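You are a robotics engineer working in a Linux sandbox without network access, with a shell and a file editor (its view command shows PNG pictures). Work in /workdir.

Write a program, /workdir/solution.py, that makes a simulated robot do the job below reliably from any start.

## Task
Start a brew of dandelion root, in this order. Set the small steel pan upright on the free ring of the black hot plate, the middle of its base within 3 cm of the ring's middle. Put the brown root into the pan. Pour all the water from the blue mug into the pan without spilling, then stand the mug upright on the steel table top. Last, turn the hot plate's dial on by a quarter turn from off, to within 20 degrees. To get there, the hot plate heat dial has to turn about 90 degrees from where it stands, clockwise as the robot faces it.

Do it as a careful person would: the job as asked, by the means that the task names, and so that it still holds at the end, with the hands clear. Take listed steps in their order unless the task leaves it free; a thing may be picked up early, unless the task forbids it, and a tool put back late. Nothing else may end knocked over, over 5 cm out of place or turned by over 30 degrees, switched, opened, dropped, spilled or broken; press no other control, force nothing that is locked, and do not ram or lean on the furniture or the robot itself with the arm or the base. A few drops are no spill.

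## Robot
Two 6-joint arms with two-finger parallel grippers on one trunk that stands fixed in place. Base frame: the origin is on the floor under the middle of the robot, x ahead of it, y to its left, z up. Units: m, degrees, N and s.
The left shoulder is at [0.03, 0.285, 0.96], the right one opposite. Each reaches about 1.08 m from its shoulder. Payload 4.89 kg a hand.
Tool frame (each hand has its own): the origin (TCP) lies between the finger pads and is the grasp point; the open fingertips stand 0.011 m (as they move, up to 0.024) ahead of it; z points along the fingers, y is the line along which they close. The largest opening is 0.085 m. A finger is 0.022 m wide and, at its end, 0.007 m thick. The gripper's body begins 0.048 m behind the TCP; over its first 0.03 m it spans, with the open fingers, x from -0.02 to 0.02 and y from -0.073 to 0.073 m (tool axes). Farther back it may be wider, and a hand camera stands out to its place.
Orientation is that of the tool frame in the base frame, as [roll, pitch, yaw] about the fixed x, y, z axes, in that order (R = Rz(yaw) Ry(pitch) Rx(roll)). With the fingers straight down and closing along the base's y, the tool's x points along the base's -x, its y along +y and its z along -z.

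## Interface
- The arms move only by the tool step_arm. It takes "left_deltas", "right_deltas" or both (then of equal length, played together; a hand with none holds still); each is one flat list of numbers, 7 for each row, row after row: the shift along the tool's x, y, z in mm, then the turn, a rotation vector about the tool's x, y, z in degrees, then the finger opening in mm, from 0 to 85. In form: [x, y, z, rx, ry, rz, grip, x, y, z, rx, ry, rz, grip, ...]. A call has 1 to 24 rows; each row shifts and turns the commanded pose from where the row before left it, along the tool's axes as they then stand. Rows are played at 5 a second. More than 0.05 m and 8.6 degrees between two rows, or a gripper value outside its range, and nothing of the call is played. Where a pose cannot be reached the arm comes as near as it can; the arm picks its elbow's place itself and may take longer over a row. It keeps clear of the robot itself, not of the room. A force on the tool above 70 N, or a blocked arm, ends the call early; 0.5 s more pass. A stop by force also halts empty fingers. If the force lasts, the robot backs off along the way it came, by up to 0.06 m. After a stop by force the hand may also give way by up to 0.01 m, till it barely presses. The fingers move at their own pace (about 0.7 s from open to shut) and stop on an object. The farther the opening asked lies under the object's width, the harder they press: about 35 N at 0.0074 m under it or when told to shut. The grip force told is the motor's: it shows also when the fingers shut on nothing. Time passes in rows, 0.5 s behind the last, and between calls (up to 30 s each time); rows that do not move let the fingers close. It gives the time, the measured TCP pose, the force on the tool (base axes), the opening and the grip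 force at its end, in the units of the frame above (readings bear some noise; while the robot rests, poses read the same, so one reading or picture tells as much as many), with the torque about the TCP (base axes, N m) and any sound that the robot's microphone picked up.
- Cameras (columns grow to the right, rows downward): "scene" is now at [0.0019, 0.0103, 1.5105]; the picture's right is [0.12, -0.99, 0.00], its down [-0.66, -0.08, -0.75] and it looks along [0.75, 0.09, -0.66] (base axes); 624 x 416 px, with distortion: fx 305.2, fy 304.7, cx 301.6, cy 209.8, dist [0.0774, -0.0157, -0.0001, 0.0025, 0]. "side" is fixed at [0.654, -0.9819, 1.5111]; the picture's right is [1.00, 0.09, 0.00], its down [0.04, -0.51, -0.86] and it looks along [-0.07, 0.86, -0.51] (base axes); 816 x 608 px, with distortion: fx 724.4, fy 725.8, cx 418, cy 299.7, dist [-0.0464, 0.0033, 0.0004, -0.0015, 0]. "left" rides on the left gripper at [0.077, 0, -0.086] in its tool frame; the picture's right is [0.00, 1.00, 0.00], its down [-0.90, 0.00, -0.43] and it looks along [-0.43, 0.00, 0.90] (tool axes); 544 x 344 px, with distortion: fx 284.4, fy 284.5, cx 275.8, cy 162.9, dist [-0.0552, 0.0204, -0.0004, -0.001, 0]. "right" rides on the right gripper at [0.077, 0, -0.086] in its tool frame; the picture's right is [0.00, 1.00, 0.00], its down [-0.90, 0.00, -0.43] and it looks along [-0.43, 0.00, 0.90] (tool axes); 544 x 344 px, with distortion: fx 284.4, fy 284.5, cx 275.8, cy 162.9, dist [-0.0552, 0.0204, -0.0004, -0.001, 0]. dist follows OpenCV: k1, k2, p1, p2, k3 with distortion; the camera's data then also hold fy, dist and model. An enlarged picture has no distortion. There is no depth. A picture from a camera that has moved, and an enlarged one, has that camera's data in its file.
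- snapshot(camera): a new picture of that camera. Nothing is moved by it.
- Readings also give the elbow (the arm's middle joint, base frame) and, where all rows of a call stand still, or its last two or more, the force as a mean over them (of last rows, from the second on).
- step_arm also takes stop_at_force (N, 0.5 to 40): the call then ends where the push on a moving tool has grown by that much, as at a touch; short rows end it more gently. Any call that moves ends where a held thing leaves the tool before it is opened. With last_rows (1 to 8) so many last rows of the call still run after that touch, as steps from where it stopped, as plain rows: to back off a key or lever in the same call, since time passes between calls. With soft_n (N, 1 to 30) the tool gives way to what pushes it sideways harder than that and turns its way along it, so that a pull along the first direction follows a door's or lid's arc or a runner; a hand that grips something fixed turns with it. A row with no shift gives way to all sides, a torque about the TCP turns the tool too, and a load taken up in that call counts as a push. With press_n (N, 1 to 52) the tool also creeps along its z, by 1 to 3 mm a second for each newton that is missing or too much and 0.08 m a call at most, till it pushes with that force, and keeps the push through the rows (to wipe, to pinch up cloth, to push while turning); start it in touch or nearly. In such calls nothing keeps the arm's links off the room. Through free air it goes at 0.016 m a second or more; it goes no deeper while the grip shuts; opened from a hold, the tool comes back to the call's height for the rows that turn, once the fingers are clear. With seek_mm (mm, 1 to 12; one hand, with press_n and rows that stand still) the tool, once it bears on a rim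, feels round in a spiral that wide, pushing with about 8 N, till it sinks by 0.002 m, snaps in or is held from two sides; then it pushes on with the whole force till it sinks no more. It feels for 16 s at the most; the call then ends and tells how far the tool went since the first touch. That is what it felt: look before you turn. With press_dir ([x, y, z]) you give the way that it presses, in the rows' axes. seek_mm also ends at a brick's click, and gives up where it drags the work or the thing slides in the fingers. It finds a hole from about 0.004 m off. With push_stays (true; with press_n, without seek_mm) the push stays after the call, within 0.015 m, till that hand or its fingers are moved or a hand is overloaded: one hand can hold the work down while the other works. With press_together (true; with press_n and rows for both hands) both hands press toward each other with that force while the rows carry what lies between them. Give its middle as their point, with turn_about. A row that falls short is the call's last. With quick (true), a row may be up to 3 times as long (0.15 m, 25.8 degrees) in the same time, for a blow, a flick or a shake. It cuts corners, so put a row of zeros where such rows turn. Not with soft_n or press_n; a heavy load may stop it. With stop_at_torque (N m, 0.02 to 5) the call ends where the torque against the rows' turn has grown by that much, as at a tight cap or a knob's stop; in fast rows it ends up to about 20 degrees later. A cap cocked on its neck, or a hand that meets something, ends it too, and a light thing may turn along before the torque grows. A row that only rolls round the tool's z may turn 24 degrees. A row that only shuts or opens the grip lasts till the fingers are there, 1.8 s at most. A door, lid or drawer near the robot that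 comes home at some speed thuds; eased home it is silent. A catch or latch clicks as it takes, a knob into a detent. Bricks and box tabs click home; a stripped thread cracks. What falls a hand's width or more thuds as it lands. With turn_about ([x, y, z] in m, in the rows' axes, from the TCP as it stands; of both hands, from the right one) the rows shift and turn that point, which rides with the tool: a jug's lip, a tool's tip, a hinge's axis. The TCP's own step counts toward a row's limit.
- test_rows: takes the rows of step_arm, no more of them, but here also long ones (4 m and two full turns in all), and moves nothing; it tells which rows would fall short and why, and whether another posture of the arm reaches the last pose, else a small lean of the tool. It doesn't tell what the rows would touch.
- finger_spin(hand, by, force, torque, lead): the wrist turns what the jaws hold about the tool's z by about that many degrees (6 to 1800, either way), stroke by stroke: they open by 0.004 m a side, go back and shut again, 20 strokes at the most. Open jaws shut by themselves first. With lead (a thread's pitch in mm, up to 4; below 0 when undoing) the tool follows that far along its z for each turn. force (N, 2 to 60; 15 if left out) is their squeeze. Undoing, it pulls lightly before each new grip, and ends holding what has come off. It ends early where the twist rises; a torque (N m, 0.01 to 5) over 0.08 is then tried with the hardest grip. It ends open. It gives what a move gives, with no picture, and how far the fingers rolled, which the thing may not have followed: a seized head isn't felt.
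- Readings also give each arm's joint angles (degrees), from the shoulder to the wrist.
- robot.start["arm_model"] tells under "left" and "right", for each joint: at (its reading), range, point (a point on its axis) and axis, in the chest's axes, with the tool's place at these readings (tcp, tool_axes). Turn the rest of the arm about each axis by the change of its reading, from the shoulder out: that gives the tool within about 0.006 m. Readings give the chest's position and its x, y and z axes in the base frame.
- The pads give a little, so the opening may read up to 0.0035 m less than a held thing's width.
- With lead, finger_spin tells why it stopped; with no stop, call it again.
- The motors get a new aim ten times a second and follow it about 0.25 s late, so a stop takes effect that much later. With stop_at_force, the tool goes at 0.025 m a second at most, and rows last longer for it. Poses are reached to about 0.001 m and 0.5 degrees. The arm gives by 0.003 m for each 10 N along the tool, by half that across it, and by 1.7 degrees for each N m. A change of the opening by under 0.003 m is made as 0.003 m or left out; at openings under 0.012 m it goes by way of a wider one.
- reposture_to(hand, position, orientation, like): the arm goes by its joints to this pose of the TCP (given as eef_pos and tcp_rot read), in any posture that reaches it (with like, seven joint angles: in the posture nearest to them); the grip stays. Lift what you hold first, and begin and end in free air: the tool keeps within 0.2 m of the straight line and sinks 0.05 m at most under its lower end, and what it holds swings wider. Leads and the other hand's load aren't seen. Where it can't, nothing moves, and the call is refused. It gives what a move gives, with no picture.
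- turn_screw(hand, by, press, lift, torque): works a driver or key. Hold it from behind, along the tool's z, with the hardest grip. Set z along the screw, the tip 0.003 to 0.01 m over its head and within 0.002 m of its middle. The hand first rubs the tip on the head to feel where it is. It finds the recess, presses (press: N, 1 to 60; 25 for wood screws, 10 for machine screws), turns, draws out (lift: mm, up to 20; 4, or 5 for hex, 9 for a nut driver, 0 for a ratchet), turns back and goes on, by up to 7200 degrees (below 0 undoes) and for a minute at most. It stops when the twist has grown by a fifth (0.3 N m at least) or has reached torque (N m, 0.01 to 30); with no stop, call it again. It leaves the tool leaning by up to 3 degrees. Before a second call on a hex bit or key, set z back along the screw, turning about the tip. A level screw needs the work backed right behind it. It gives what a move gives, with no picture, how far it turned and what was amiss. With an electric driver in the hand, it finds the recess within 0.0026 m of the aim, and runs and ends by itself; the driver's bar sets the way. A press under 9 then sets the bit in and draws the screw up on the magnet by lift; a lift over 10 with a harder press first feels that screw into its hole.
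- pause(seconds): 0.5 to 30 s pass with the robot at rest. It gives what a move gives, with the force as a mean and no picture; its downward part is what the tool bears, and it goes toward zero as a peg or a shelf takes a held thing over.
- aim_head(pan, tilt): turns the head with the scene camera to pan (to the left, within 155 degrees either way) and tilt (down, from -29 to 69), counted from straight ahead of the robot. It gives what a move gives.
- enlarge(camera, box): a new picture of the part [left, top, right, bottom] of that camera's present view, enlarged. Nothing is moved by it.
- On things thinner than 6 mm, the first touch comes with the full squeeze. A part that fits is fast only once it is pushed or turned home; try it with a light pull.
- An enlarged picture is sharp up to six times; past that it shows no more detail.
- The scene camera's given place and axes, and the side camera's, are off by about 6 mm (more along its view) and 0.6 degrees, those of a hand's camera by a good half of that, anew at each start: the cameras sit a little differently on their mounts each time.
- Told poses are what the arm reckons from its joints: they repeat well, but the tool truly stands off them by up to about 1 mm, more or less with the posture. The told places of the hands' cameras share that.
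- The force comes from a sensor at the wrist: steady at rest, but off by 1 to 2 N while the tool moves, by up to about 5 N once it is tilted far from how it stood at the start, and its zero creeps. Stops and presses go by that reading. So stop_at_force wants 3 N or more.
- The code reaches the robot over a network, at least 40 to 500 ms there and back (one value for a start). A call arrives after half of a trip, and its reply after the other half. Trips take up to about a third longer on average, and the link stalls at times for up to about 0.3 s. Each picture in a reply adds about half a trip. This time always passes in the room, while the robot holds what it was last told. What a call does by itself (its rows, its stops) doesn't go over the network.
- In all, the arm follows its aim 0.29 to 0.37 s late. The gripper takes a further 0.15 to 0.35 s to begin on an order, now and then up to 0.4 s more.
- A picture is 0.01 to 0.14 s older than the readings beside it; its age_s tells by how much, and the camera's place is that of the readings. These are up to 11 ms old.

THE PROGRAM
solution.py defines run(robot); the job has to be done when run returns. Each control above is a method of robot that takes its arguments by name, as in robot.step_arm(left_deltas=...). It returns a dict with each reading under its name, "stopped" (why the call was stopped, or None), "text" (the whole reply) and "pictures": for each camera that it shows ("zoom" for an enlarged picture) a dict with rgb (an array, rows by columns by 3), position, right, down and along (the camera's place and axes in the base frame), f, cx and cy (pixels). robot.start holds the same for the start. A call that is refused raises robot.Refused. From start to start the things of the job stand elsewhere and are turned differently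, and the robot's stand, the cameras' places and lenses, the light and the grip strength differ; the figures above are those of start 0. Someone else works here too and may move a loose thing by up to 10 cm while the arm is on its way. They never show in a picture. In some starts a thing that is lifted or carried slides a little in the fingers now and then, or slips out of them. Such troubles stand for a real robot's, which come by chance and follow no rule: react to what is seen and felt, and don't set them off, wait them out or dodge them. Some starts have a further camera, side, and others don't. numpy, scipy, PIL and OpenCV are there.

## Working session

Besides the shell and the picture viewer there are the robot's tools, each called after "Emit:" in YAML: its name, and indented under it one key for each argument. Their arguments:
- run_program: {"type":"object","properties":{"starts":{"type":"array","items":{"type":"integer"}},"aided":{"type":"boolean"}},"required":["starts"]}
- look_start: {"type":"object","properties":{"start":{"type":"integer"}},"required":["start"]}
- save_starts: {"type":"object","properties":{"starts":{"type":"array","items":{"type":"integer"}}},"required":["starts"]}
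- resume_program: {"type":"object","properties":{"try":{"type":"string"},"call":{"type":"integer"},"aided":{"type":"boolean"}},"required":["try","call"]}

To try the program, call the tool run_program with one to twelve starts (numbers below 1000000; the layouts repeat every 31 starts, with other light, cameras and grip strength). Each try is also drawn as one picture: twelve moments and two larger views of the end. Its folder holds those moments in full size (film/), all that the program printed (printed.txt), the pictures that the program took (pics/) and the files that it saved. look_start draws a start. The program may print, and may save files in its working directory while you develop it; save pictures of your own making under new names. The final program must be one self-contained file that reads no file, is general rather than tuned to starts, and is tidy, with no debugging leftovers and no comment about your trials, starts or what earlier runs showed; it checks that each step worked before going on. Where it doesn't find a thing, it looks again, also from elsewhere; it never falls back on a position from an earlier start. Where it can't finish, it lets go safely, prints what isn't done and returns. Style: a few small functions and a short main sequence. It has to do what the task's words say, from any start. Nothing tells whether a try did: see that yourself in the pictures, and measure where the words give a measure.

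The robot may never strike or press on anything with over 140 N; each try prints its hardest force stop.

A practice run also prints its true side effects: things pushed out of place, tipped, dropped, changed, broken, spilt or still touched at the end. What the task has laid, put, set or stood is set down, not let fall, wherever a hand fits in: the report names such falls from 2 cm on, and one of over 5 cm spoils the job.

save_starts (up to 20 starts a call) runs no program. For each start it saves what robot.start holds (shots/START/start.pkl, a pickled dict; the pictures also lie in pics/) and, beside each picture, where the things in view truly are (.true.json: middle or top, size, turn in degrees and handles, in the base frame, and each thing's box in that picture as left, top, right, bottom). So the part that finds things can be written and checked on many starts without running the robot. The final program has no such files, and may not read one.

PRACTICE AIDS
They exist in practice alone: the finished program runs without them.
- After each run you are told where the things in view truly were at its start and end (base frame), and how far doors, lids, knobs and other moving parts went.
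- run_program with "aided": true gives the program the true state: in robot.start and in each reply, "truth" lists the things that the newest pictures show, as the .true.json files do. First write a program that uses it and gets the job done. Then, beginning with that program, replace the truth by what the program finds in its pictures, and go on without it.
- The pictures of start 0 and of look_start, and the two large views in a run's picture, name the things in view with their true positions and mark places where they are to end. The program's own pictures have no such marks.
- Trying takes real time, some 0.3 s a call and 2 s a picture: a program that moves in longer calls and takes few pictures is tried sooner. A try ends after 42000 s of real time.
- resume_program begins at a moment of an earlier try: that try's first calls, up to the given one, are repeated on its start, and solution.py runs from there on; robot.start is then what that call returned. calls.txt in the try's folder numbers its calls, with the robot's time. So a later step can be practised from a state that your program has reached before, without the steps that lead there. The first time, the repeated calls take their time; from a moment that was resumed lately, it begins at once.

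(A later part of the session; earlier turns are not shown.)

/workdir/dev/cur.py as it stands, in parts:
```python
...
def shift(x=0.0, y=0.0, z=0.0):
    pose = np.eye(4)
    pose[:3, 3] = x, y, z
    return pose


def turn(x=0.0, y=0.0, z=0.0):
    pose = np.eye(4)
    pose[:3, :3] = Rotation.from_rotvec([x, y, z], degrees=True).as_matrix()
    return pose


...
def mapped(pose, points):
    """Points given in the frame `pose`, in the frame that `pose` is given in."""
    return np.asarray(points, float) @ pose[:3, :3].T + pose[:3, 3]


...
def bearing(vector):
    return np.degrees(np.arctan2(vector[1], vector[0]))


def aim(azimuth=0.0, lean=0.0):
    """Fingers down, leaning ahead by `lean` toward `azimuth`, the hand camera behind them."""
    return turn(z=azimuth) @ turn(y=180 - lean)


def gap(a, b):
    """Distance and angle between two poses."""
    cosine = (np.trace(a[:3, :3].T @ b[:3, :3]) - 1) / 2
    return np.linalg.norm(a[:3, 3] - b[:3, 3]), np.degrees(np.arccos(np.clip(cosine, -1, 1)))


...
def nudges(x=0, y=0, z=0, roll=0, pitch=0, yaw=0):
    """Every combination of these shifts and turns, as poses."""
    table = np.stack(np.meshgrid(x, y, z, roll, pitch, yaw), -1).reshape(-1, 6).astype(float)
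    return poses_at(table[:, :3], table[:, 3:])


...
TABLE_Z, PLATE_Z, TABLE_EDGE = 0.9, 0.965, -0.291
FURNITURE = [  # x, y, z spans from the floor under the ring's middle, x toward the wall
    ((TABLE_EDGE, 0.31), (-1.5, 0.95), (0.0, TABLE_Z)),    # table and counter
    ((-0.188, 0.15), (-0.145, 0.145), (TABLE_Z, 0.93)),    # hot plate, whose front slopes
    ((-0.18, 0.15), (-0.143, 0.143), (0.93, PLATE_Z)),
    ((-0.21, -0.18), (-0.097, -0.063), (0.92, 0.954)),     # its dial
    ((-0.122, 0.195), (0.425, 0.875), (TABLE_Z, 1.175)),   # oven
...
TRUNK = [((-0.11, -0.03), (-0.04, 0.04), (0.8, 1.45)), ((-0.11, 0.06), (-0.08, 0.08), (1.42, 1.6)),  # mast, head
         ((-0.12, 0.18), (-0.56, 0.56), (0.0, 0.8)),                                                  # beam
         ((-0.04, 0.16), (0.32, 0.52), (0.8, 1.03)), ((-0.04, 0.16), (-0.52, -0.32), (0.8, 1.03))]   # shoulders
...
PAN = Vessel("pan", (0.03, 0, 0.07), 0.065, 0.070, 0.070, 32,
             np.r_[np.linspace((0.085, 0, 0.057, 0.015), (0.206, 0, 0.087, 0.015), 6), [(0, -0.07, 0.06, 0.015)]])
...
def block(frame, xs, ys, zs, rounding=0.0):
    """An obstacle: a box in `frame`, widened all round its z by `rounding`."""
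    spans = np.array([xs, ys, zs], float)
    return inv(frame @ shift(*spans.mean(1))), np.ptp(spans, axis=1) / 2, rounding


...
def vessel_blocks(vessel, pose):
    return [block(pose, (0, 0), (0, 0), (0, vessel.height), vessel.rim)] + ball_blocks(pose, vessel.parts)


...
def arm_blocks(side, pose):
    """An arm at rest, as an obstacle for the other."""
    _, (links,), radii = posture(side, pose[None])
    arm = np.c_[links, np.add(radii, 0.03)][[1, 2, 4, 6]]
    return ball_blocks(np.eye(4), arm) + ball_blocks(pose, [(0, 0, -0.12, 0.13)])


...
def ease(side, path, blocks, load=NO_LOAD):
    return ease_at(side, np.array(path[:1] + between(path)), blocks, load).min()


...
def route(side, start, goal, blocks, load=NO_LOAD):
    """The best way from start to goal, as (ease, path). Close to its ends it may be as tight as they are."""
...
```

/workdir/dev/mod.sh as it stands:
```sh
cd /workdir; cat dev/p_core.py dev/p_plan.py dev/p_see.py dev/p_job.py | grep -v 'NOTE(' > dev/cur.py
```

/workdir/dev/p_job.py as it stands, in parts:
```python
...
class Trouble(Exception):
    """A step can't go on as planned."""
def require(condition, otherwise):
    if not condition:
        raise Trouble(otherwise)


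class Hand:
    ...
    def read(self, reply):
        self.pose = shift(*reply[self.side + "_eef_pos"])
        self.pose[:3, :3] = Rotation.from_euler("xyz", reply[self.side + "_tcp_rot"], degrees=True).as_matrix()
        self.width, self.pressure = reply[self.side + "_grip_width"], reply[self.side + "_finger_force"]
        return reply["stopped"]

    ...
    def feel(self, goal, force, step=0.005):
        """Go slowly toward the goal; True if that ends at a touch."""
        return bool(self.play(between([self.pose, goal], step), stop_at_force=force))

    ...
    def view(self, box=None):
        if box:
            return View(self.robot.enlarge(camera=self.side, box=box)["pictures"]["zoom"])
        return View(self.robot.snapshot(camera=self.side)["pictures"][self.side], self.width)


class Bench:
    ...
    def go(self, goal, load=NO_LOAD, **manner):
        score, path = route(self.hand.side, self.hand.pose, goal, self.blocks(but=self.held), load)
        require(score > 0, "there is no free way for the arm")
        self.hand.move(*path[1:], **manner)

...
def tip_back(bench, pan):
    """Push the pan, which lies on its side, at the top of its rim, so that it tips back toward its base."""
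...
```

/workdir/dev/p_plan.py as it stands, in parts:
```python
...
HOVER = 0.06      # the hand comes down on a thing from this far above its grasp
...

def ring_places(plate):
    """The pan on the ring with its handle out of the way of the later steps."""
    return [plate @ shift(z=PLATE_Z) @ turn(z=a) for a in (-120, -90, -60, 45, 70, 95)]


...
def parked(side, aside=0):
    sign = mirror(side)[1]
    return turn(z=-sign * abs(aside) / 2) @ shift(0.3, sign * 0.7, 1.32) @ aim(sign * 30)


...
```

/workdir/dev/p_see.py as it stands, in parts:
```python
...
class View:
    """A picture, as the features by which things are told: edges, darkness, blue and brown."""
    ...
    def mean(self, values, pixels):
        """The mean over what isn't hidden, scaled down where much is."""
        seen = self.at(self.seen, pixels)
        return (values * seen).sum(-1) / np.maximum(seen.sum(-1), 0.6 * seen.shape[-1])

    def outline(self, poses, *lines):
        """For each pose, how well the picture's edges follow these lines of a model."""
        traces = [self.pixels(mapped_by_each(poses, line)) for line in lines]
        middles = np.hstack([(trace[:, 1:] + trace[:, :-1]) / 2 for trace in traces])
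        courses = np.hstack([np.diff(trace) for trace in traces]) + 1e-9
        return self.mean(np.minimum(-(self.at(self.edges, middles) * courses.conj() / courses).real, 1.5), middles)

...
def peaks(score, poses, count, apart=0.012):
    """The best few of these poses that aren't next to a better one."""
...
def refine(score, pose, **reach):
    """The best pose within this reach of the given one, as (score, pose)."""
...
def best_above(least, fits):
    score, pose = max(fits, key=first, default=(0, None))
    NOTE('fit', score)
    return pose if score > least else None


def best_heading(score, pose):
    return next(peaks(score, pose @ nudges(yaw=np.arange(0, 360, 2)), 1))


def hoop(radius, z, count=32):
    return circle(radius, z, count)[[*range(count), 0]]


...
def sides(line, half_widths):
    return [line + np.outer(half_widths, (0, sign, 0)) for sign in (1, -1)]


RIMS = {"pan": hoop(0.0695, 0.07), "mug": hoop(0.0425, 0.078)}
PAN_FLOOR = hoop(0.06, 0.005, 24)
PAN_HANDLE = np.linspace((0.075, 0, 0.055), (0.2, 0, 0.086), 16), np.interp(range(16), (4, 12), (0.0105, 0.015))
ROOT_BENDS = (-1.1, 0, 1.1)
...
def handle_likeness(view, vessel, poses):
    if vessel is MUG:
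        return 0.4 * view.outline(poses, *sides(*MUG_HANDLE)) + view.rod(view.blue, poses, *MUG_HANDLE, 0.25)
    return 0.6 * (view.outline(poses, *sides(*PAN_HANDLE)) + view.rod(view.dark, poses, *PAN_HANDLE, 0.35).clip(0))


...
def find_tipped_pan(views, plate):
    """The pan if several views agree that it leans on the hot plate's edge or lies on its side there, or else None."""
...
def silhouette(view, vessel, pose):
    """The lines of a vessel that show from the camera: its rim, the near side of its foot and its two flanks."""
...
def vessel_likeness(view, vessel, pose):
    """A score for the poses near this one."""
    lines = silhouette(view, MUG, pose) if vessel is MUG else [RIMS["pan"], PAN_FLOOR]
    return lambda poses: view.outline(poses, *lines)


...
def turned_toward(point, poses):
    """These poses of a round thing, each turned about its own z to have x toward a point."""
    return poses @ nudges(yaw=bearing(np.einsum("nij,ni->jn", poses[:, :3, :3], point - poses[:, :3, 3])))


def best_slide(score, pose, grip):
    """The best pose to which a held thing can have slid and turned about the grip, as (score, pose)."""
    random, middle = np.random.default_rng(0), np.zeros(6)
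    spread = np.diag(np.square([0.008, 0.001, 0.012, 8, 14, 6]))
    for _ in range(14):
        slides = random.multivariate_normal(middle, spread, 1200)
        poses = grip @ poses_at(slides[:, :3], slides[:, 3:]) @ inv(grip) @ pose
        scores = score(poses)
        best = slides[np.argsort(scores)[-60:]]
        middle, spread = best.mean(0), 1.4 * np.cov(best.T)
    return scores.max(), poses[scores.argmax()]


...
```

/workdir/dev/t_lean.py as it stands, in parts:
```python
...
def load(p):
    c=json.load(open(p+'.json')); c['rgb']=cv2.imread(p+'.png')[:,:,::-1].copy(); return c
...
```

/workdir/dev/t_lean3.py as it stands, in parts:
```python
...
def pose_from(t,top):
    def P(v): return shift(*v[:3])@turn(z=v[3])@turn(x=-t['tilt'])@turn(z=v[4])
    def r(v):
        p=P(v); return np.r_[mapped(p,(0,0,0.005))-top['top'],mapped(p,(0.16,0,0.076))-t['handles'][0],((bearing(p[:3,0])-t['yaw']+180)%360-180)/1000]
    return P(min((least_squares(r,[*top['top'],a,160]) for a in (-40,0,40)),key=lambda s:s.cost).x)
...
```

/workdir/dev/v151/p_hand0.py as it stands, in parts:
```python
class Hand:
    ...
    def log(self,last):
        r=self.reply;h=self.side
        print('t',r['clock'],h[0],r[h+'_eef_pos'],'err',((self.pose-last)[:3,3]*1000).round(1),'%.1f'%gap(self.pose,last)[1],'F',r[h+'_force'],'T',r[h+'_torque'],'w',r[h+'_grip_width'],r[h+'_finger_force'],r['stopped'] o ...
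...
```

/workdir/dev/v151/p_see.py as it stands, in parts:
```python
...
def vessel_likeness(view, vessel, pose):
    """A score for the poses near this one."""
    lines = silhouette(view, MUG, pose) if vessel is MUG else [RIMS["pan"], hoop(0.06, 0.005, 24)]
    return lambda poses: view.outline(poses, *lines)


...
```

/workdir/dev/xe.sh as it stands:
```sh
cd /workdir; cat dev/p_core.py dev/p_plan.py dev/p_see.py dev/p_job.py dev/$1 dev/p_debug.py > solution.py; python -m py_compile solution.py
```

Emit:
run_program:
  starts: [1,3,4,6,14,27]
  aided: true

```text
start 1: the program ran to its end; ended at 456 s after 203 calls; force stops 0; side effects: pan was dropped, not set down; picture: runs/155_start1/film.png
truly, at the start (base frame, m): milk pan middle [0.882, 0.038, 0.949], turned 180.0 degrees; hot plate top [0.865, -0.2, 0.965], turned -90.0 degrees; dandelion root middle [0.63, -0.03, 0.908], turned 90.0 degrees; enamel mug middle [0.65, 0.165, 0.94], turned 90.0 degrees; cooking table top top [0.874, 0.15, 0.9], turned -90.0 degrees; hot plate heat dial middle [0.669, -0.28, 0.937], turned to 210.0 degrees (shut 210.0, open 0.0); mini oven temperature dial middle [0.733, 0.268, 1.092], turned to -0.0 degrees (shut 0.0, open 270.0)
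truly, at the end (base frame, m): milk pan middle [0.792, 0.079, 0.949], turned 174.0 degrees; hot plate top [0.865, -0.2, 0.965], turned -90.0 degrees; dandelion root middle [0.63, -0.03, 0.908], turned 90.0 degrees; pan top [0.866, 0.068, 0.905], turned 174.0 degrees; enamel mug middle [0.652, 0.179, 0.94], turned 83.0 degrees; cooking table top top [0.874, 0.15, 0.9], turned -90.0 degrees; hot plate heat dial middle [0.669, -0.28, 0.937], turned to 210.0 degrees (shut 210.0, open 0.0); mini oven temperature dial middle [0.733, 0.268, 1.092], turned to -0.0 degrees (shut 0.0, open 270.0); hot plate middle [0.845, -0.2, 0.932], turned -90.0 degrees; mini oven timer dial middle [0.733, 0.268, 0.994], turned to -0.0 degrees (shut 0.0, open 270.0); mini oven plug middle [1.188, 0.11, 1.12], turned -90.0 degrees; hot plate plug middle [1.188, -0.12, 1.12], turned -90.0 degrees; hot plate cord middle [1.131, -0.136, 0.952]; mini oven cord middle [1.148, 0.157, 0.949]
truly, parts that move: hot plate heat dial turns from 210 (shut) to 0 (open) degrees: 210 at the start, 210 to 210 on the way, 210 at the end; mini oven temperature dial turns from 0 (shut) to 270 (open) degrees: -0 at the start, -0 to -0 on the way, -0 at the end; mini oven timer dial turns from 0 (shut) to 270 (open) degrees: -0 at the start, -0 to -0 on the way, -0 at the end; mini oven door turns from 0 (shut) to 88 (open) degrees: -0 at the start, -0 to -0 on the way, -0 at the end; kettle lid turns from 0 (shut) to 82 (open) degrees: -0 at the start, -0 to -0 on the way, -0 at the end

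start 3: the program ran to its end; ended at 515 s after 244 calls; force stops 0; side effects: pan tipped; root on the floor; pan was dropped, not set down; picture: runs/155_start3/film.png
truly, at the start (base frame, m): milk pan middle [0.844, 0.097, 0.949], turned 180.0 degrees; hot plate top [0.815, -0.15, 0.965], turned -90.0 degrees; dandelion root middle [0.569, 0.071, 0.908], turned -122.0 degrees; enamel mug middle [0.598, 0.336, 0.94], turned 87.0 degrees; cooking table top top [0.824, 0.2, 0.9], turned -90.0 degrees; hot plate heat dial middle [0.619, -0.23, 0.937], turned to 210.0 degrees (shut 210.0, open 0.0); mini oven temperature dial middle [0.683, 0.318, 1.092], turned to -0.0 degrees (shut 0.0, open 270.0)
truly, at the end (base frame, m): milk pan middle [0.727, 0.127, 0.944], turned 157.0 degrees; hot plate top [0.815, -0.15, 0.965], turned -90.0 degrees; dandelion root middle [0.574, 0.021, 0.008], turned -4.0 degrees; pan top [0.777, 0.058, 0.964], turned 157.0 degrees; enamel mug middle [0.598, 0.336, 0.94], turned 87.0 degrees; cooking table top top [0.824, 0.2, 0.9], turned -90.0 degrees; hot plate heat dial middle [0.619, -0.23, 0.937], turned to 210.0 degrees (shut 210.0, open 0.0); mini oven temperature dial middle [0.683, 0.318, 1.092], turned to -0.0 degrees (shut 0.0, open 270.0); mini oven timer dial middle [0.683, 0.318, 0.994], turned to -0.0 degrees (shut 0.0, open 270.0); hot plate middle [0.795, -0.15, 0.932], turned -90.0 degrees
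truly, parts that move: hot plate heat dial turns from 210 (shut) to 0 (open) degrees: 210 at the start, 210 to 210 on the way, 210 at the end; mini oven temperature dial turns from 0 (shut) to 270 (open) degrees: -0 at the start, -0 to -0 on the way, -0 at the end; mini oven timer dial turns from 0 (shut) to 270 (open) degrees: -0 at the start, -0 to -0 on the way, -0 at the end; mini oven door turns from 0 (shut) to 88 (open) degrees: -0 at the start, -0 to -0 on the way, -0 at the end; kettle lid turns from 0 (shut) to 82 (open) degrees: -0 at the start, -0 to -0 on the way, -0 at the end
the pan lay on its side. I'll try again.
there is no free way for the arm. I'll try again.
I can't see the pan where it was. I'll try again.
the hand met something on its way down to the pan. I'll try again.

start 4: the program ran to its end; ended at 492 s after 218 calls; force stops 0; side effects: pan was dropped, not set down; picture: runs/155_start4/film.png
truly, at the start (base frame, m): milk pan middle [0.784, 0.103, 0.949], turned 180.0 degrees; hot plate top [0.815, -0.15, 0.965], turned -90.0 degrees; dandelion root middle [0.553, 0.088, 0.908], turned 76.0 degrees; enamel mug middle [0.595, 0.277, 0.94], turned -177.0 degrees; cooking table top top [0.824, 0.2, 0.9], turned -90.0 degrees; hot plate heat dial middle [0.619, -0.23, 0.937], turned to 210.0 degrees (shut 210.0, open 0.0); mini oven temperature dial middle [0.683, 0.318, 1.092], turned to -0.0 degrees (shut 0.0, open 270.0); mini oven timer dial middle [0.683, 0.318, 0.994], turned to -0.0 degrees (shut 0.0, open 270.0)
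truly, at the end (base frame, m): milk pan middle [0.823, 0.137, 0.949], turned 168.0 degrees; hot plate top [0.815, -0.15, 0.965], turned -90.0 degrees; dandelion root middle [0.517, 0.114, 0.908], turned 15.0 degrees; pan top [0.896, 0.119, 0.905], turned 168.0 degrees; enamel mug middle [0.595, 0.277, 0.94], turned -177.0 degrees; cooking table top top [0.824, 0.2, 0.9], turned -90.0 degrees; hot plate heat dial middle [0.619, -0.23, 0.937], turned to 210.0 degrees (shut 210.0, open 0.0); mini oven temperature dial middle [0.683, 0.318, 1.092], turned to -0.0 degrees (shut 0.0, open 270.0); hot plate middle [0.795, -0.15, 0.932], turned -90.0 degrees; mini oven plug middle [1.138, 0.16, 1.12], turned -90.0 degrees; mini oven timer dial middle [0.683, 0.318, 0.994], turned to -0.0 degrees (shut 0.0, open 270.0); hot plate plug middle [1.138, -0.07, 1.12], turned -90.0 degrees; hot plate cord middle [1.081, -0.086, 0.952]; mini oven cord middle [1.098, 0.207, 0.949]
truly, parts that move: hot plate heat dial turns from 210 (shut) to 0 (open) degrees: 210 at the start, 210 to 210 on the way, 210 at the end; mini oven temperature dial turns from 0 (shut) to 270 (open) degrees: -0 at the start, -0 to -0 on the way, -0 at the end; mini oven timer dial turns from 0 (shut) to 270 (open) degrees: -0 at the start, -0 to -0 on the way, -0 at the end; mini oven door turns from 0 (shut) to 88 (open) degrees: -0 at the start, -0 to -0 on the way, -0 at the end

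start 6: the program ran to its end; ended at 300 s after 132 calls; force stops 0; side effects: pan tipped; pan on the floor; pan was dropped, not set down; picture: runs/155_start6/film.png
truly, at the start (base frame, m): milk pan middle [0.678, 0.127, 0.949], turned 180.0 degrees; hot plate top [0.815, -0.2, 0.965], turned -90.0 degrees; dandelion root middle [0.56, -0.077, 0.908], turned -82.0 degrees; enamel mug middle [0.626, 0.327, 0.94], turned 105.0 degrees; cooking table top top [0.824, 0.15, 0.9], turned -90.0 degrees; hot plate heat dial middle [0.619, -0.28, 0.937], turned to 210.0 degrees (shut 210.0, open 0.0); mini oven temperature dial middle [0.683, 0.268, 1.092], turned to -0.0 degrees (shut 0.0, open 270.0); mini oven timer dial middle [0.683, 0.268, 0.994], turned to -0.0 degrees (shut 0.0, open 270.0)
truly, at the end (base frame, m): milk pan middle [0.412, 0.152, 0.036], turned 19.0 degrees; hot plate top [0.815, -0.2, 0.965], turned -90.0 degrees; dandelion root middle [0.56, -0.077, 0.908], turned -82.0 degrees; pan top [0.339, 0.124, 0.073], turned 19.0 degrees; enamel mug middle [0.626, 0.327, 0.94], turned 105.0 degrees; cooking table top top [0.824, 0.15, 0.9], turned -90.0 degrees; hot plate heat dial middle [0.619, -0.28, 0.937], turned to 210.0 degrees (shut 210.0, open 0.0); mini oven temperature dial middle [0.683, 0.268, 1.092], turned to -0.0 degrees (shut 0.0, open 270.0); mini oven timer dial middle [0.683, 0.268, 0.994], turned to -0.0 degrees (shut 0.0, open 270.0)
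truly, parts that move: hot plate heat dial turns from 210 (shut) to 0 (open) degrees: 210 at the start, 210 to 210 on the way, 210 at the end; mini oven temperature dial turns from 0 (shut) to 270 (open) degrees: -0 at the start, -0 to -0 on the way, -0 at the end; mini oven timer dial turns from 0 (shut) to 270 (open) degrees: -0 at the start, -0 to -0 on the way, -0 at the end; mini oven door turns from 0 (shut) to 88 (open) degrees: -0 at the start, -0 to -0 on the way, -0 at the end
I can't find the pan. I'll try again.
I can't find the pan. I'll try again.
I can't find the pan. I'll try again.

start 14: the program ran to its end; ended at 565 s after 280 calls; force stops 0; side effects: pan tipped; pan was dropped, not set down; picture: runs/155_start14/film.png
truly, at the start (base frame, m): milk pan middle [0.716, -0.569, 0.949], turned 135.0 degrees; hot plate top [0.471, -0.753, 0.965], turned -135.0 degrees; dandelion root middle [0.439, -0.434, 0.908], turned 10.0 degrees; pan top [0.766, -0.624, 0.905], turned 135.0 degrees; enamel mug middle [0.679, -0.197, 0.94], turned -124.0 degrees; cooking table top top [0.724, -0.512, 0.9], turned -135.0 degrees; hot plate heat dial middle [0.275, -0.67, 0.937], turned to 210.0 degrees (shut 210.0, open 0.0); hot plate middle [0.456, -0.739, 0.932], turned -135.0 degrees; mini oven temperature dial middle [0.708, -0.328, 1.092], turned to -0.0 degrees (shut 0.0, open 270.0); mini oven timer dial middle [0.708, -0.328, 0.994], turned to -0.0 degrees (shut 0.0, open 270.0); hot plate plug middle [0.756, -0.925, 1.12], turned -135.0 degrees
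truly, at the end (base frame, m): milk pan middle [0.568, -0.512, 0.944], turned 155.0 degrees; hot plate top [0.47, -0.753, 0.965], turned -135.0 degrees; dandelion root middle [0.419, -0.395, 0.905], turned 22.0 degrees; pan top [0.616, -0.582, 0.964], turned 155.0 degrees; enamel mug middle [0.679, -0.197, 0.94], turned -124.0 degrees; cooking table top top [0.724, -0.512, 0.9], turned -135.0 degrees; hot plate heat dial middle [0.275, -0.671, 0.937], turned to 210.0 degrees (shut 210.0, open 0.0); mini oven temperature dial middle [0.708, -0.328, 1.092], turned to -0.0 degrees (shut 0.0, open 270.0); mini oven timer dial middle [0.708, -0.328, 0.994], turned to -0.0 degrees (shut 0.0, open 270.0); mini oven door middle [0.874, -0.182, 1.043], turned to -0.0 degrees (shut 0.0, open 88.0)
truly, parts that move: hot plate heat dial turns from 210 (shut) to 0 (open) degrees: 210 at the start, 210 to 210 on the way, 210 at the end; mini oven temperature dial turns from 0 (shut) to 270 (open) degrees: -0 at the start, -0 to -0 on the way, -0 at the end; mini oven timer dial turns from 0 (shut) to 270 (open) degrees: -0 at the start, -0 to -0 on the way, -0 at the end; mini oven door turns from 0 (shut) to 88 (open) degrees: -0 at the start, -0 to -0 on the way, -0 at the end; kettle lid turns from 0 (shut) to 82 (open) degrees: -0 at the start, -0 to -0 on the way, -0 at the end
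I can't find the pan. I'll try again.
I can't find the pan. I'll try again.
I can't find the pan. I'll try again.

start 27: the program ran to its end; ended at 486 s after 198 calls; force stops 0; side effects: pan was dropped, not set down; picture: runs/155_start27/film.png
truly, at the start (base frame, m): milk pan middle [0.534, 0.678, 0.949], turned -135.0 degrees; hot plate top [0.718, 0.435, 0.965], turned -45.0 degrees; dandelion root middle [0.458, 0.303, 0.908], turned 137.0 degrees; enamel mug middle [0.308, 0.541, 0.94], turned 135.0 degrees; cooking table top top [0.477, 0.689, 0.9], turned -45.0 degrees; hot plate heat dial middle [0.635, 0.239, 0.937], turned to 210.0 degrees (shut 210.0, open 0.0); mini oven temperature dial middle [0.293, 0.672, 1.092], turned to -0.0 degrees (shut 0.0, open 270.0)
truly, at the end (base frame, m): milk pan middle [0.552, 0.668, 0.949], turned -149.0 degrees; hot plate top [0.718, 0.434, 0.965], turned -45.0 degrees; dandelion root middle [0.458, 0.303, 0.908], turned 137.0 degrees; pan top [0.618, 0.705, 0.905], turned -149.0 degrees; enamel mug middle [0.308, 0.541, 0.94], turned 135.0 degrees; cooking table top top [0.477, 0.689, 0.9], turned -45.0 degrees; hot plate heat dial middle [0.635, 0.239, 0.937], turned to 210.0 degrees (shut 210.0, open 0.0); mini oven plug middle [0.727, 0.882, 1.12], turned -45.0 degrees; hot plate plug middle [0.89, 0.72, 1.12], turned -45.0 degrees; mini oven cord middle [0.666, 0.887, 0.949]; mini oven temperature dial middle [0.293, 0.672, 1.092], turned to -0.0 degrees (shut 0.0, open 270.0); mini oven timer dial middle [0.293, 0.672, 0.994], turned to -0.0 degrees (shut 0.0, open 270.0); hot plate cord middle [0.861, 0.668, 0.952]; hot plate middle [0.704, 0.42, 0.932], turned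 -45.0 degrees
truly, parts that move: hot plate heat dial turns from 210 (shut) to 0 (open) degrees: 210 at the start, 210 to 210 on the way, 210 at the end; mini oven temperature dial turns from 0 (shut) to 270 (open) degrees: -0 at the start, -0 to -0 on the way, -0 at the end; mini oven timer dial turns from 0 (shut) to 270 (open) degrees: -0 at the start, -0 to -0 on the way, -0 at the end; mini oven door turns from 0 (shut) to 88 (open) degrees: -0 at the start, -0 to -0 on the way, -0 at the end; kettle lid turns from 0 (shut) to 82 (open) degrees: -0 at the start, -0 to -0 on the way, -0 at the end
```

```bash
cd /workdir; cp dev/final_151.py solution.py; for s in 1 3 4 6 14 27; do echo == $s; grep -E "DROP|STATE|RECOV|FAIL|again|STOP|fallen|truth dand" runs/155_start$s/debug.txt | grep -v "@ .*locate<" | cut -c1-130; done
```

```text
== 1
DROP at [0.04  0.157 1.134]
STATE landed (array([-0.131,  0.231,  0.942]), 155, 48)
  . fit 0.5 @ find_tipped_pan<locate_fallen_pan<set_pan
  . fallen (array([-0.072,  0.164,  0.939]), array([-0.04,  0.69,  0.72]), np.float64(151.76284408824725)) @ locate_fallen_pan<set
RECOVERED
DROP at [0.012 0.184 1.044]
STATE landed (array([-0.124,  0.242,  0.941]), 158, 41)
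  . fit 0.53 @ find_tipped_pan<locate_fallen_pan<set_pan
  . fallen (array([-0.06 ,  0.183,  0.944]), array([-0.16,  0.68,  0.71]), np.float64(158.21453512288102)) @ locate_fallen_pan<set
RECOVERED
DROP at [-0.042  0.185  1.044]
STATE landed (array([-0.104,  0.255,  0.949]), 162, 0)
  . fit 0.63 @ find_tipped_pan<locate_fallen_pan<set_pan
  . fallen None @ locate_fallen_pan<set_pan
RECOVERED
STATE landed (array([-0.01 ,  0.248,  0.949]), 163, 0)
RECOVERED
== 3
      truth dandelion root (0.519, 0.064, 0.897, -180, 63) at play<squeeze<carry<stand<move_vessel<set_pan
DROP at [0.045 0.179 1.134]
      truth dandelion root (0.574, 0.021, 0.008, -4, 90) at play<squeeze<let_go
STATE landed (array([-0.094,  0.196,  0.949]), -157, 0)
  . fit 0.75 @ find_tipped_pan<locate_fallen_pan<set_pan
  . fallen None @ locate_fallen_pan<set_pan
RECOVERED
DROP at [-0.022  0.157  1.044]
STATE landed (array([-0.095,  0.254,  0.944]), 173, 83)
  . fit 0.46 @ find_tipped_pan<locate_fallen_pan<set_pan
  . fallen (array([-0.032,  0.188,  0.969]), array([0.11, 0.99, 0.09]), np.float64(171.8245414079786)) @ locate_fallen_pan<set_pan
      truth milk pan (0.706, 0.082, 0.942, 151, 46) at play<feel<tip_back<locate_fallen_pan<set_pan
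the pan lay on its side. I'll try again.
  . fit 0.49 @ find_tipped_pan<locate_fallen_pan<set_pan
  . fallen (array([-0.051,  0.18 ,  0.936]), array([-0.03,  0.59,  0.81]), np.float64(153.88311714894368)) @ locate_fallen_pan<set
RECOVERED
DROP at [-0.008  0.159  1.044]
STATE landed (array([-0.122,  0.25 ,  0.949]), 159, 0)
  . fit 0.71 @ find_tipped_pan<locate_fallen_pan<set_pan
  . fallen None @ locate_fallen_pan<set_pan
RECOVERED
DROP at [-0.024  0.198  1.033]
STATE landed (array([-0.089,  0.278,  0.944]), 157, 83)
  . fit 0.48 @ find_tipped_pan<locate_fallen_pan<set_pan
  . fallen (array([-0.044,  0.196,  0.969]), array([0.37, 0.93, 0.08]), np.float64(157.02101437341278)) @ locate_fallen_pan<set_pa
there is no free way for the arm. I'll try again.
  . fit 0.61 @ find_tipped_pan<locate_fallen_pan<set_pan
  . fallen (array([-0.085,  0.153,  0.945]), array([-0.  ,  0.7 ,  0.71]), np.float64(-171.30312741562568)) @ locate_fallen_pan<se
I can't see the pan where it was. I'll try again.
  . fit 0.56 @ find_tipped_pan<locate_fallen_pan<set_pan
  . fallen (array([-0.07 ,  0.139,  0.956]), array([0.32, 0.94, 0.11]), np.float64(144.16156747390693)) @ locate_fallen_pan<set_pa
the hand met something on its way down to the pan. I'll try again.
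  . fit 0.34 @ find_tipped_pan<locate_fallen_pan<set_pan
  . fallen None @ locate_fallen_pan<set_pan
FAILED
== 4
      truth dandelion root (0.52, 0.114, 0.908, 21, 90) at play<squeeze<carry<stand<move_vessel<set_pan
DROP at [1.000e-03 1.820e-01 1.084e+00]
STATE landed (array([-0.115,  0.229,  0.949]), -178, 0)
  . fit 0.71 @ find_tipped_pan<locate_fallen_pan<set_pan
  . fallen None @ locate_fallen_pan<set_pan
RECOVERED
DROP at [-0.022  0.178  1.044]
STATE landed (array([-0.128,  0.252,  0.939]), 144, 38)
  . fit 0.59 @ find_tipped_pan<locate_fallen_pan<set_pan
  . fallen (array([-0.075,  0.181,  0.936]), array([-0.07,  0.59,  0.81]), np.float64(144.67154990145679)) @ locate_fallen_pan<set
RECOVERED
DROP at [-0.007  0.154  1.045]
STATE landed (array([-0.061,  0.114,  1.014]), -168, 0)
  . fit 0.3 @ find_tipped_pan<locate_fallen_pan<set_pan
  . fallen None @ locate_fallen_pan<set_pan
RECOVERED
DROP at [-0.019  0.187  1.044]
STATE landed (array([-0.162,  0.256,  0.938]), 149, 34)
  . fit 0.62 @ find_tipped_pan<locate_fallen_pan<set_pan
  . fallen (array([-0.097,  0.193,  0.933]), array([-0.21,  0.51,  0.83]), np.float64(149.08311548740744)) @ locate_fallen_pan<set
      truth dandelion root (0.517, 0.114, 0.908, 15, 90) at play<move<pick_up<move_vessel<set_pan
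RECOVERED
== 6
DROP at [-0.074  0.187  1.044]
STATE landed (array([-0.403,  0.347,  0.036]), 19, 174)
  . fit 0.36 @ find_tipped_pan<locate_fallen_pan<set_pan
  . fallen None @ locate_fallen_pan<set_pan
I can't find the pan. I'll try again.
  . fit 0.37 @ find_tipped_pan<locate_fallen_pan<set_pan
  . fallen None @ locate_fallen_pan<set_pan
I can't find the pan. I'll try again.
  . fit 0.37 @ find_tipped_pan<locate_fallen_pan<set_pan
  . fallen None @ locate_fallen_pan<set_pan
I can't find the pan. I'll try again.
  . fit 0.38 @ find_tipped_pan<locate_fallen_pan<set_pan
  . fallen None @ locate_fallen_pan<set_pan
FAILED
== 14
STATE landed (array([-0.006,  0.329,  0.949]), 179, 0)
RECOVERED
      truth dandelion root (0.431, -0.41, 0.902, 10, 172) at play<squeeze<carry<stand<move_vessel<set_pan
DROP at [0.025 0.176 1.045]
      truth dandelion root (0.418, -0.404, 0.902, -11, 175) at play<squeeze<let_go
STATE landed (array([-0.141,  0.224,  0.949]), 169, 0)
  . fit 0.69 @ find_tipped_pan<locate_fallen_pan<set_pan
  . fallen None @ locate_fallen_pan<set_pan
RECOVERED
DROP at [0.008 0.158 1.044]
STATE landed (array([-0.104,  0.239,  0.949]), 160, 0)
  . fit 0.66 @ find_tipped_pan<locate_fallen_pan<set_pan
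  . fallen None @ locate_fallen_pan<set_pan
RECOVERED
      truth dandelion root (0.419, -0.396, 0.905, 21, 41) at play<squeeze<carry<stand<move_vessel<set_pan
DROP at [0.022 0.19  1.044]
      truth dandelion root (0.419, -0.395, 0.905, 22, 36) at play<squeeze<let_go
STATE landed (array([-0.1  ,  0.235,  0.944]), 200, 83)
  . fit 0.38 @ find_tipped_pan<locate_fallen_pan<set_pan
  . fallen None @ locate_fallen_pan<set_pan
I can't find the pan. I'll try again.
  . fit 0.38 @ find_tipped_pan<locate_fallen_pan<set_pan
  . fallen None @ locate_fallen_pan<set_pan
I can't find the pan. I'll try again.
  . fit 0.38 @ find_tipped_pan<locate_fallen_pan<set_pan
  . fallen None @ locate_fallen_pan<set_pan
I can't find the pan. I'll try again.
  . fit 0.39 @ find_tipped_pan<locate_fallen_pan<set_pan
  . fallen None @ locate_fallen_pan<set_pan
FAILED
== 27
DROP at [0.085 0.173 1.045]
STATE landed (array([-0.006,  0.256,  0.949]), -201, 0)
  . fit 0.64 @ find_tipped_pan<locate_fallen_pan<set_pan
  . fallen None @ locate_fallen_pan<set_pan
RECOVERED
DROP at [0.056 0.174 1.044]
STATE landed (array([-0.078,  0.231,  0.942]), -193, 46)
  . fit 0.54 @ find_tipped_pan<locate_fallen_pan<set_pan
  . fallen (array([-0.001,  0.18 ,  0.942]), array([-0.62,  0.34,  0.71]), np.float64(-148.5275467848245)) @ locate_fallen_pan<set
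RECOVERED
STATE landed (array([0.01 , 0.358, 0.949]), -201, 0)
RECOVERED
DROP at [-0.003  0.166  1.044]
STATE landed (array([-0.052,  0.28 ,  0.938]), 126, 31)
  . fit 0.63 @ find_tipped_pan<locate_fallen_pan<set_pan
  . fallen (array([-0.014,  0.202,  0.928]), array([-0.4 ,  0.31,  0.86]), np.float64(168.73917562896366)) @ locate_fallen_pan<set
RECOVERED
```

```bash
cd /workdir; sh dev/mod.sh; cat > dev/e_lean2.py <<'E'
import sys,glob,pickle,cv2,numpy as np,time
sys.path.insert(0,'/workdir/dev'); from cur import *
from t_lean3 import pose_from
def events(pat='15[5-9]_*'):
    for d in sorted(glob.glob('/workdir/runs/'+pat)):
        try: L=pickle.load(open(d+'/log.pkl','rb'))
        except FileNotFoundError: continue
        plate=None; grp=[]; last=None
        for p in L+[dict(where='')]:
            for t in p.get('truth',[]):
                if t['name']=='hot plate heat dial':
                    ax=-np.array(t['axis'][:2]); plate=shift(*t['centre'][:2])@turn(z=bearing(ax))@shift(0.196,0.08)
            mine='locate_fallen_pan' in p['where'] and 'locate<' not in p['where'] and 'guesses' not in p['where']
            if grp and (not mine or len(grp)==4):
                T={t['name']:t for q in grp for t in q['truth']}
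                t=T.get('milk pan'); key=t and tuple(t['centre'])
                if key!=last or key is None:
                    true=None
                    if t and 'pan' in T: true=pose_from(dict(t,tilt=t.get('tilt',0)),T['pan']) if t.get('tilt',0)>5 else shift(*T['pan']['top'])@shift(z=-0.005)@turn(z=t['yaw'])
                    yield d[14:],grp[0]['call'],[View(dict(q,rgb=cv2.imdecode(np.frombuffer(q['rgb'],'u1'),1)),q['width']) for q in grp],plate,t and t.get('tilt',0),true
                last=key; grp=[]
            if mine: grp.append(p)
FOOT=hoop(0.063,0.003,24)[[*range(18,24),*range(7)]]
FL=[np.linspace((0.01,s*0.064,0.003),(0.01,s*0.064,0.065),9) for s in (1,-1)]
def variant(views,plate,kind):
    def body(poses):
        if kind==0: return np.mean([view.outline(poses, RIMS["pan"], PAN_FLOOR) for view in views], 0)
        if kind==1: return np.mean([view.outline(turned_toward(view.eye,poses), RIMS["pan"], FOOT,*FL) for view in views], 0)
        if kind==2: return np.mean([view.outline(poses, RIMS["pan"], PAN_FLOOR,*sides(np.linspace((0,0,0),(0,0,0.07),9),np.full(9,0.065))) for view in views], 0)
        if kind==3: return np.mean([view.outline(poses, RIMS["pan"], PAN_FLOOR,*[np.linspace((s*0.065,0,0),(s*0.065,0,0.07),13) for s in (1,-1)]) for view in views], 0)
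        if kind==4: return np.mean([view.outline(poses, RIMS["pan"]) for view in views], 0)
    spots = plate @ nudges(x=np.arange(-0.2, 0.2, 0.005), y=np.arange(0.14, 0.31, 0.005), z=TABLE_Z)
    attitudes = [shift(z=0.062 * np.sin(np.radians(tilt))) @ turn(z=swing) @ turn(x=-tilt)
                 for tilt, swing in product((0, 28, 36, 44, 52, 83), range(-45, 46, 9))]
    rough = peaks(body, (spots[:, None] @ attitudes).reshape(-1, 4, 4), 3)
    return max([refine(body, pose, x=0.006, y=0.006, roll=5, pitch=5) for pose in rough],key=first)
if __name__=='__main__':
    for d,call,views,plate,tilt,true in events():
        print(d,call,len(views),tilt,end=' ')
        for kind in map(int,sys.argv[1]):
            t0=time.time(); s,P=variant(views,plate,kind)
            e='' if true is None else '%3.0fmm %2.0f'%(1000*np.linalg.norm(mapped(P,(0,0,.07))-mapped(true,(0,0,.07))),np.degrees(np.arccos(min(1,P[:3,2]@true[:3,2]))))
            print('| %.2f t%2.0f'%(s,np.degrees(np.arccos(min(1,P[2,2])))),e,end=' ')
        print('%.0fs'%(time.time()-t0),flush=True)
E
timeout 570 python dev/e_lean2.py 0134
```

```text
155_start1 27 4 48 | 0.47 t52   4mm  4 | 0.72 t50  10mm  2 | 0.55 t52   5mm  4 | 0.75 t50  10mm  2 4s
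155_start1 76 4 41 | 0.57 t45   4mm  4 | 0.68 t39   4mm  2 | 0.59 t39   5mm  3 | 0.75 t45   5mm  6 4s
155_start1 128 4 0 | 0.62 t 7   9mm  7 | 0.59 t 6   4mm  6 | 0.53 t 7   7mm  7 | 0.73 t82 148mm 82 3s
155_start14 66 4 0 | 0.69 t 0   3mm  0 | 0.70 t 5   1mm  5 | 0.59 t 1   4mm  1 | 0.82 t 4   3mm  4 4s
155_start14 118 4 0 | 0.66 t 2   2mm  2 | 0.66 t 6   4mm  6 | 0.56 t 5   2mm  5 | 0.82 t 6   8mm  6 4s
155_start14 170 4 83 | 0.44 t84 107mm 23 | 0.48 t 3  40mm 85 | 0.42 t77   9mm  7 | 0.51 t 7  40mm 76 4s
155_start27 26 4 0 | 0.65 t 1   2mm  1 | 0.71 t 6   5mm  6 | 0.55 t 2   2mm  2 | 0.78 t 1   3mm  1 4s
155_start27 78 4 46 | 0.53 t44   3mm  2 | 0.66 t48   3mm  3 | 0.55 t48   4mm  7 | 0.67 t45   5mm  1 4s
155_start27 165 4 31 | 0.63 t31   4mm  2 | 0.76 t31   6mm  1 | 0.53 t37   6mm  7 | 0.72 t26   3mm  6 5s
155_start3 26 4 0 | 0.74 t 1   2mm  1 | 0.86 t 2   2mm  2 | 0.65 t 2   2mm  2 | 1.06 t 1   2mm  1 5s
155_start3 82 4 83 | 0.50 t84   6mm  1 | 0.61 t81   3mm  3 | 0.48 t86   9mm  4 | 0.47 t37 220mm 58 5s
155_start3 95 2 43 | 0.50 t38   3mm  5 | 0.71 t42   2mm  2 | 0.42 t40  13mm  3 | 0.58 t44   2mm  2 2s
155_start3 139 4 0 | 0.74 t 1   2mm  1 | 0.83 t 3   0mm  3 | 0.61 t 3   2mm  3 | 1.03 t 2   2mm  2 5s
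155_start3 190 4 83 | 0.51 t85   8mm  2 | 0.59 t82   2mm  1 | 0.46 t81   6mm  3 | 0.57 t54 145mm 31 4s
155_start3 221 4 83 | 0.39 t80 128mm 15 | 0.54 t83   1mm  0 | 0.44 t83   4mm  1 | 0.53 t82 146mm 15 5s
155_start4 27 4 0 | 0.71 t 2   1mm  2 | 0.79 t 2   1mm  2 | 0.65 t 2   2mm  2 | 1.01 t 0   2mm  0 5s
155_start4 80 4 38 | 0.63 t36   2mm  2 | 0.90 t37   2mm  2 | 0.56 t37   3mm  2 | 0.92 t37   3mm  2 5s
155_start4 128 4 0 | 0.30 t36 209mm 36 | 0.26 t27  79mm 27 | 0.27 t34  68mm 34 | 0.48 t37 261mm 37 4s
```

```bash
cd /workdir; cmp solution.py dev/final_151.py && echo "solution.py is the tested final"; ps aux | grep e_lean | head -3; grep -n "def find_tipped_pan" -A16 dev/p_see.py; grep -n "def tip_back" -A28 dev/p_job.py
```

```text
solution.py is the tested final
agent    11267  0.0  0.0   4320  2644 ?        S    14:17   0:00 grep e_lean
226:def find_tipped_pan(views, plate):
227-    """The pan if several views agree that it leans on the hot plate's edge or lies on its side there, or else None."""
228-    def body(poses):
229-        return np.mean([view.outline(poses, RIMS["pan"], PAN_FLOOR) for view in views], 0)
230-
231-    def handle(poses):
232-        return np.mean([handle_likeness(view, PAN, poses) for view in views], 0)
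233-
234-    spots = plate @ nudges(x=np.arange(-0.2, 0.2, 0.005), y=np.arange(0.14, 0.31, 0.005), z=TABLE_Z)
235-    attitudes = [shift(z=0.062 * np.sin(np.radians(tilt))) @ turn(z=swing) @ turn(x=-tilt)
236-                 for tilt, swing in product((0, 28, 36, 44, 52, 83), range(-36, 37, 9))]
237-    rough = peaks(body, (spots[:, None] @ attitudes).reshape(-1, 4, 4), 3)
238-    pose = best_above(0.4, [refine(body, pose, x=0.006, y=0.006, roll=5, pitch=5) for pose in rough])
239-    return None if pose is None or pose[2, 2] > 0.96 else best_heading(handle, pose)
240-
241-
242-def silhouette(view, vessel, pose):
262:def tip_back(bench, pan):
263-    """Push the pan, which lies on its side, at the top of its rim, so that it tips back toward its base."""
264-    top = shift(*mapped(pan, PAN.middle)) @ turn(z=bearing(pan[:3, 2])) @ shift(z=PAN.rim - 0.015)
265-    tool = aim(-90, 25) @ shift(z=-0.024)
266-    bench.go(top @ shift(0.03, 0, HOVER) @ tool, grip=0)
267-    require(not bench.hand.feel(top @ shift(0.03) @ tool, 3.5), "the hand met something on its way down to the pan")
268-    bench.hand.feel(top @ shift(-0.08, 0, 0.005) @ tool, 10)
269-
270-
271-def locate_fallen_pan(bench):
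272-    """A pan that has left the fingers may have come down on the hot plate's edge and tipped."""
273-    spot = mapped(bench.plate, (-0.03, 0.23, PLATE_Z))
274-    views = [view for facing in circle(0.5, -0.87, 4) for view in bench.views(spot, 0.45, facing, 1)]
275-    pan = find_tipped_pan(views, bench.plate) if views else None
276-    NOTE('fallen', None if pan is None else ((inv(bench.plate) @ pan)[:3, 3].round(3), pan[:3, 2].round(2), bearing(pan[:3, 0])))
277-    if pan is None:
278-        return bench.locate(PAN)
279-    bench.places["pan"] = pan
280-    if pan[2, 2] < 0.3:
281-        tip_back(bench, pan)
282-        raise Trouble("the pan lay on its side")
283-    return pan
284-
285-
286-def set_pan(bench):
287-    def off_ring(pan):
288-        return gap(pan, bench.plate @ shift(z=PLATE_Z))[0]
289-
290-    require(next(bench.guesses(MUG), None) is not None, "I can't find the mug, which the arm has to keep clear of")
```

```bash
cd /workdir; python - <<'E'
s=open('dev/p_see.py').read()
i=s.index('def find_tipped_pan'); j=s.index('def silhouette')
s=s[:i]+s[j:]
s=s.replace('PAN_FLOOR = hoop(0.06, 0.005, 24)\n','').replace('[RIMS["pan"], PAN_FLOOR]','[RIMS["pan"], hoop(0.06, 0.005, 24)]')
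s=s.replace('def best_slide','''def find_tipped_pan(views, plate):
    """The pan if several views agree that it leans on the hot plate's edge or lies on its side there, or else None."""
    lines = silhouette(views[0], PAN, shift(*views[0].eye - (0.4, 0, 0)))  # as it shows from along its x

    def body(poses):
        return np.mean([view.outline(turned_toward(view.eye, poses), *lines) for view in views], 0)

    def handle(poses):
        return np.mean([handle_likeness(view, PAN, poses) for view in views], 0)

    spots = plate @ nudges(x=np.arange(-0.2, 0.2, 0.005), y=np.arange(0.14, 0.31, 0.005), z=TABLE_Z)
    attitudes = [shift(z=0.062 * np.sin(np.radians(tilt))) @ turn(z=swing) @ turn(x=-tilt)
                 for tilt, swing in product((0, 28, 36, 44, 52, 83), range(-45, 46, 9))]
    rough = peaks(body, (spots[:, None] @ attitudes).reshape(-1, 4, 4), 3)
    pose = best_above(0.48, [refine(body, pose, x=0.006, y=0.006, roll=5, pitch=5) for pose in rough])
    return None if pose is None or pose[2, 2] > 0.96 else best_heading(handle, pose)


def best_slide''')
open('dev/p_see.py','w').write(s)
s=open('dev/p_plan.py').read()
s=s.replace('def ring_places','''def plan_tip_back(side, pan, blocks):
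    """The path on which shut fingers push a pan that lies on its side at the top of its rim, toward its base."""
    top = shift(*mapped(pan, PAN.middle)) @ turn(z=bearing(pan[:3, 2])) @ shift(z=PAN.rim - 0.015)
    paths = [[top @ shift(x, 0, z) @ aim(azimuth, lean) @ shift(z=-0.024) for x, z in ((0.03, HOVER), (0.03, 0), (-0.08, 0))]
             for lean, azimuth in product((20, 35, 50), (-90, -110, -70, 90, 110, 70))]
    return max(paths, key=lambda path: ease(side, path, blocks))


def ring_places''')
open('dev/p_plan.py','w').write(s)
s=open('dev/p_job.py').read()
i=s.index('def tip_back'); j=s.index('def locate_fallen_pan')
s=s[:i]+s[j:]
s=s.replace('''        tip_back(bench, pan)
''','''        above, before, behind = plan_tip_back(bench.hand.side, pan, bench.blocks(but=PAN))
        bench.go(above, grip=0)
        require(not bench.hand.feel(before, 3.5), "the hand met something on its way down to the pan")
        bench.hand.feel(behind, 10)
''').replace('raise Trouble("the pan lay on its side")','raise Trouble("the pan lay on its side and had to be tipped back")')
open('dev/p_job.py','w').write(s)
E
sh dev/mod.sh; cat > dev/e_lean3.py <<'E'
from e_lean2 import *
for d,call,views,plate,tilt,true in events():
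    P=find_tipped_pan(views,plate); print(d,call,len(views),tilt,end=' ')
    if P is None: print(None,flush=True); continue
    print('%3.0fmm %2.0f deg'%(1000*np.linalg.norm(mapped(P,(0,0,.07))-mapped(true,(0,0,.07))),gap(P,true)[1]),end=' ')
    if P[2,2]<0.3:
        side='left' if plate[1,3]>0 else 'right'; other='left' if side=='right' else 'right'
        blocks=[block(np.eye(4),*s) for s in TRUNK]+[block(plate,*s) for s in FURNITURE]+arm_blocks(other,parked(other))
        path=plan_tip_back(side,P,blocks); print('ease %.2f'%ease(side,path,blocks),path[0][:3,2].round(2),'route %.2f'%route(side,shift(0.6,0.1,1.3)@aim(0,20),path[0],blocks+vessel_blocks(PAN,P))[0],end='')
    print(flush=True)
E
cd dev; timeout 560 python e_lean3.py
```

```text
155_start1 27 4 48  10mm  4 deg 
155_start1 76 4 41   5mm  5 deg 
155_start1 128 4 0 None
155_start14 66 4 0 None
155_start14 118 4 0 None
155_start14 170 4 83 None
155_start27 26 4 0 None
155_start27 78 4 46   4mm  5 deg 
155_start27 165 4 31   5mm  2 deg 
155_start3 26 4 0 None
155_start3 82 4 83   3mm  5 deg ease 1.00 [ 0.57 -0.03 -0.82] route 1.00
155_start3 95 2 43   2mm  2 deg 
155_start3 139 4 0 None
155_start3 190 4 83   2mm  1 deg ease 1.00 [ 0.57 -0.   -0.82] route 0.97
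155_start3 221 4 83   4mm 15 deg ease 1.00 [ 0.57 -0.01 -0.82] route 0.95
155_start4 27 4 0 None
155_start4 80 4 38   3mm  2 deg 
155_start4 128 4 0 None
155_start4 184 4 34   3mm  2 deg 
155_start6 26 4 174 None
```

```bash
cd /workdir; sh dev/xe.sh x_lean2.py
```

```text
(no output)
```

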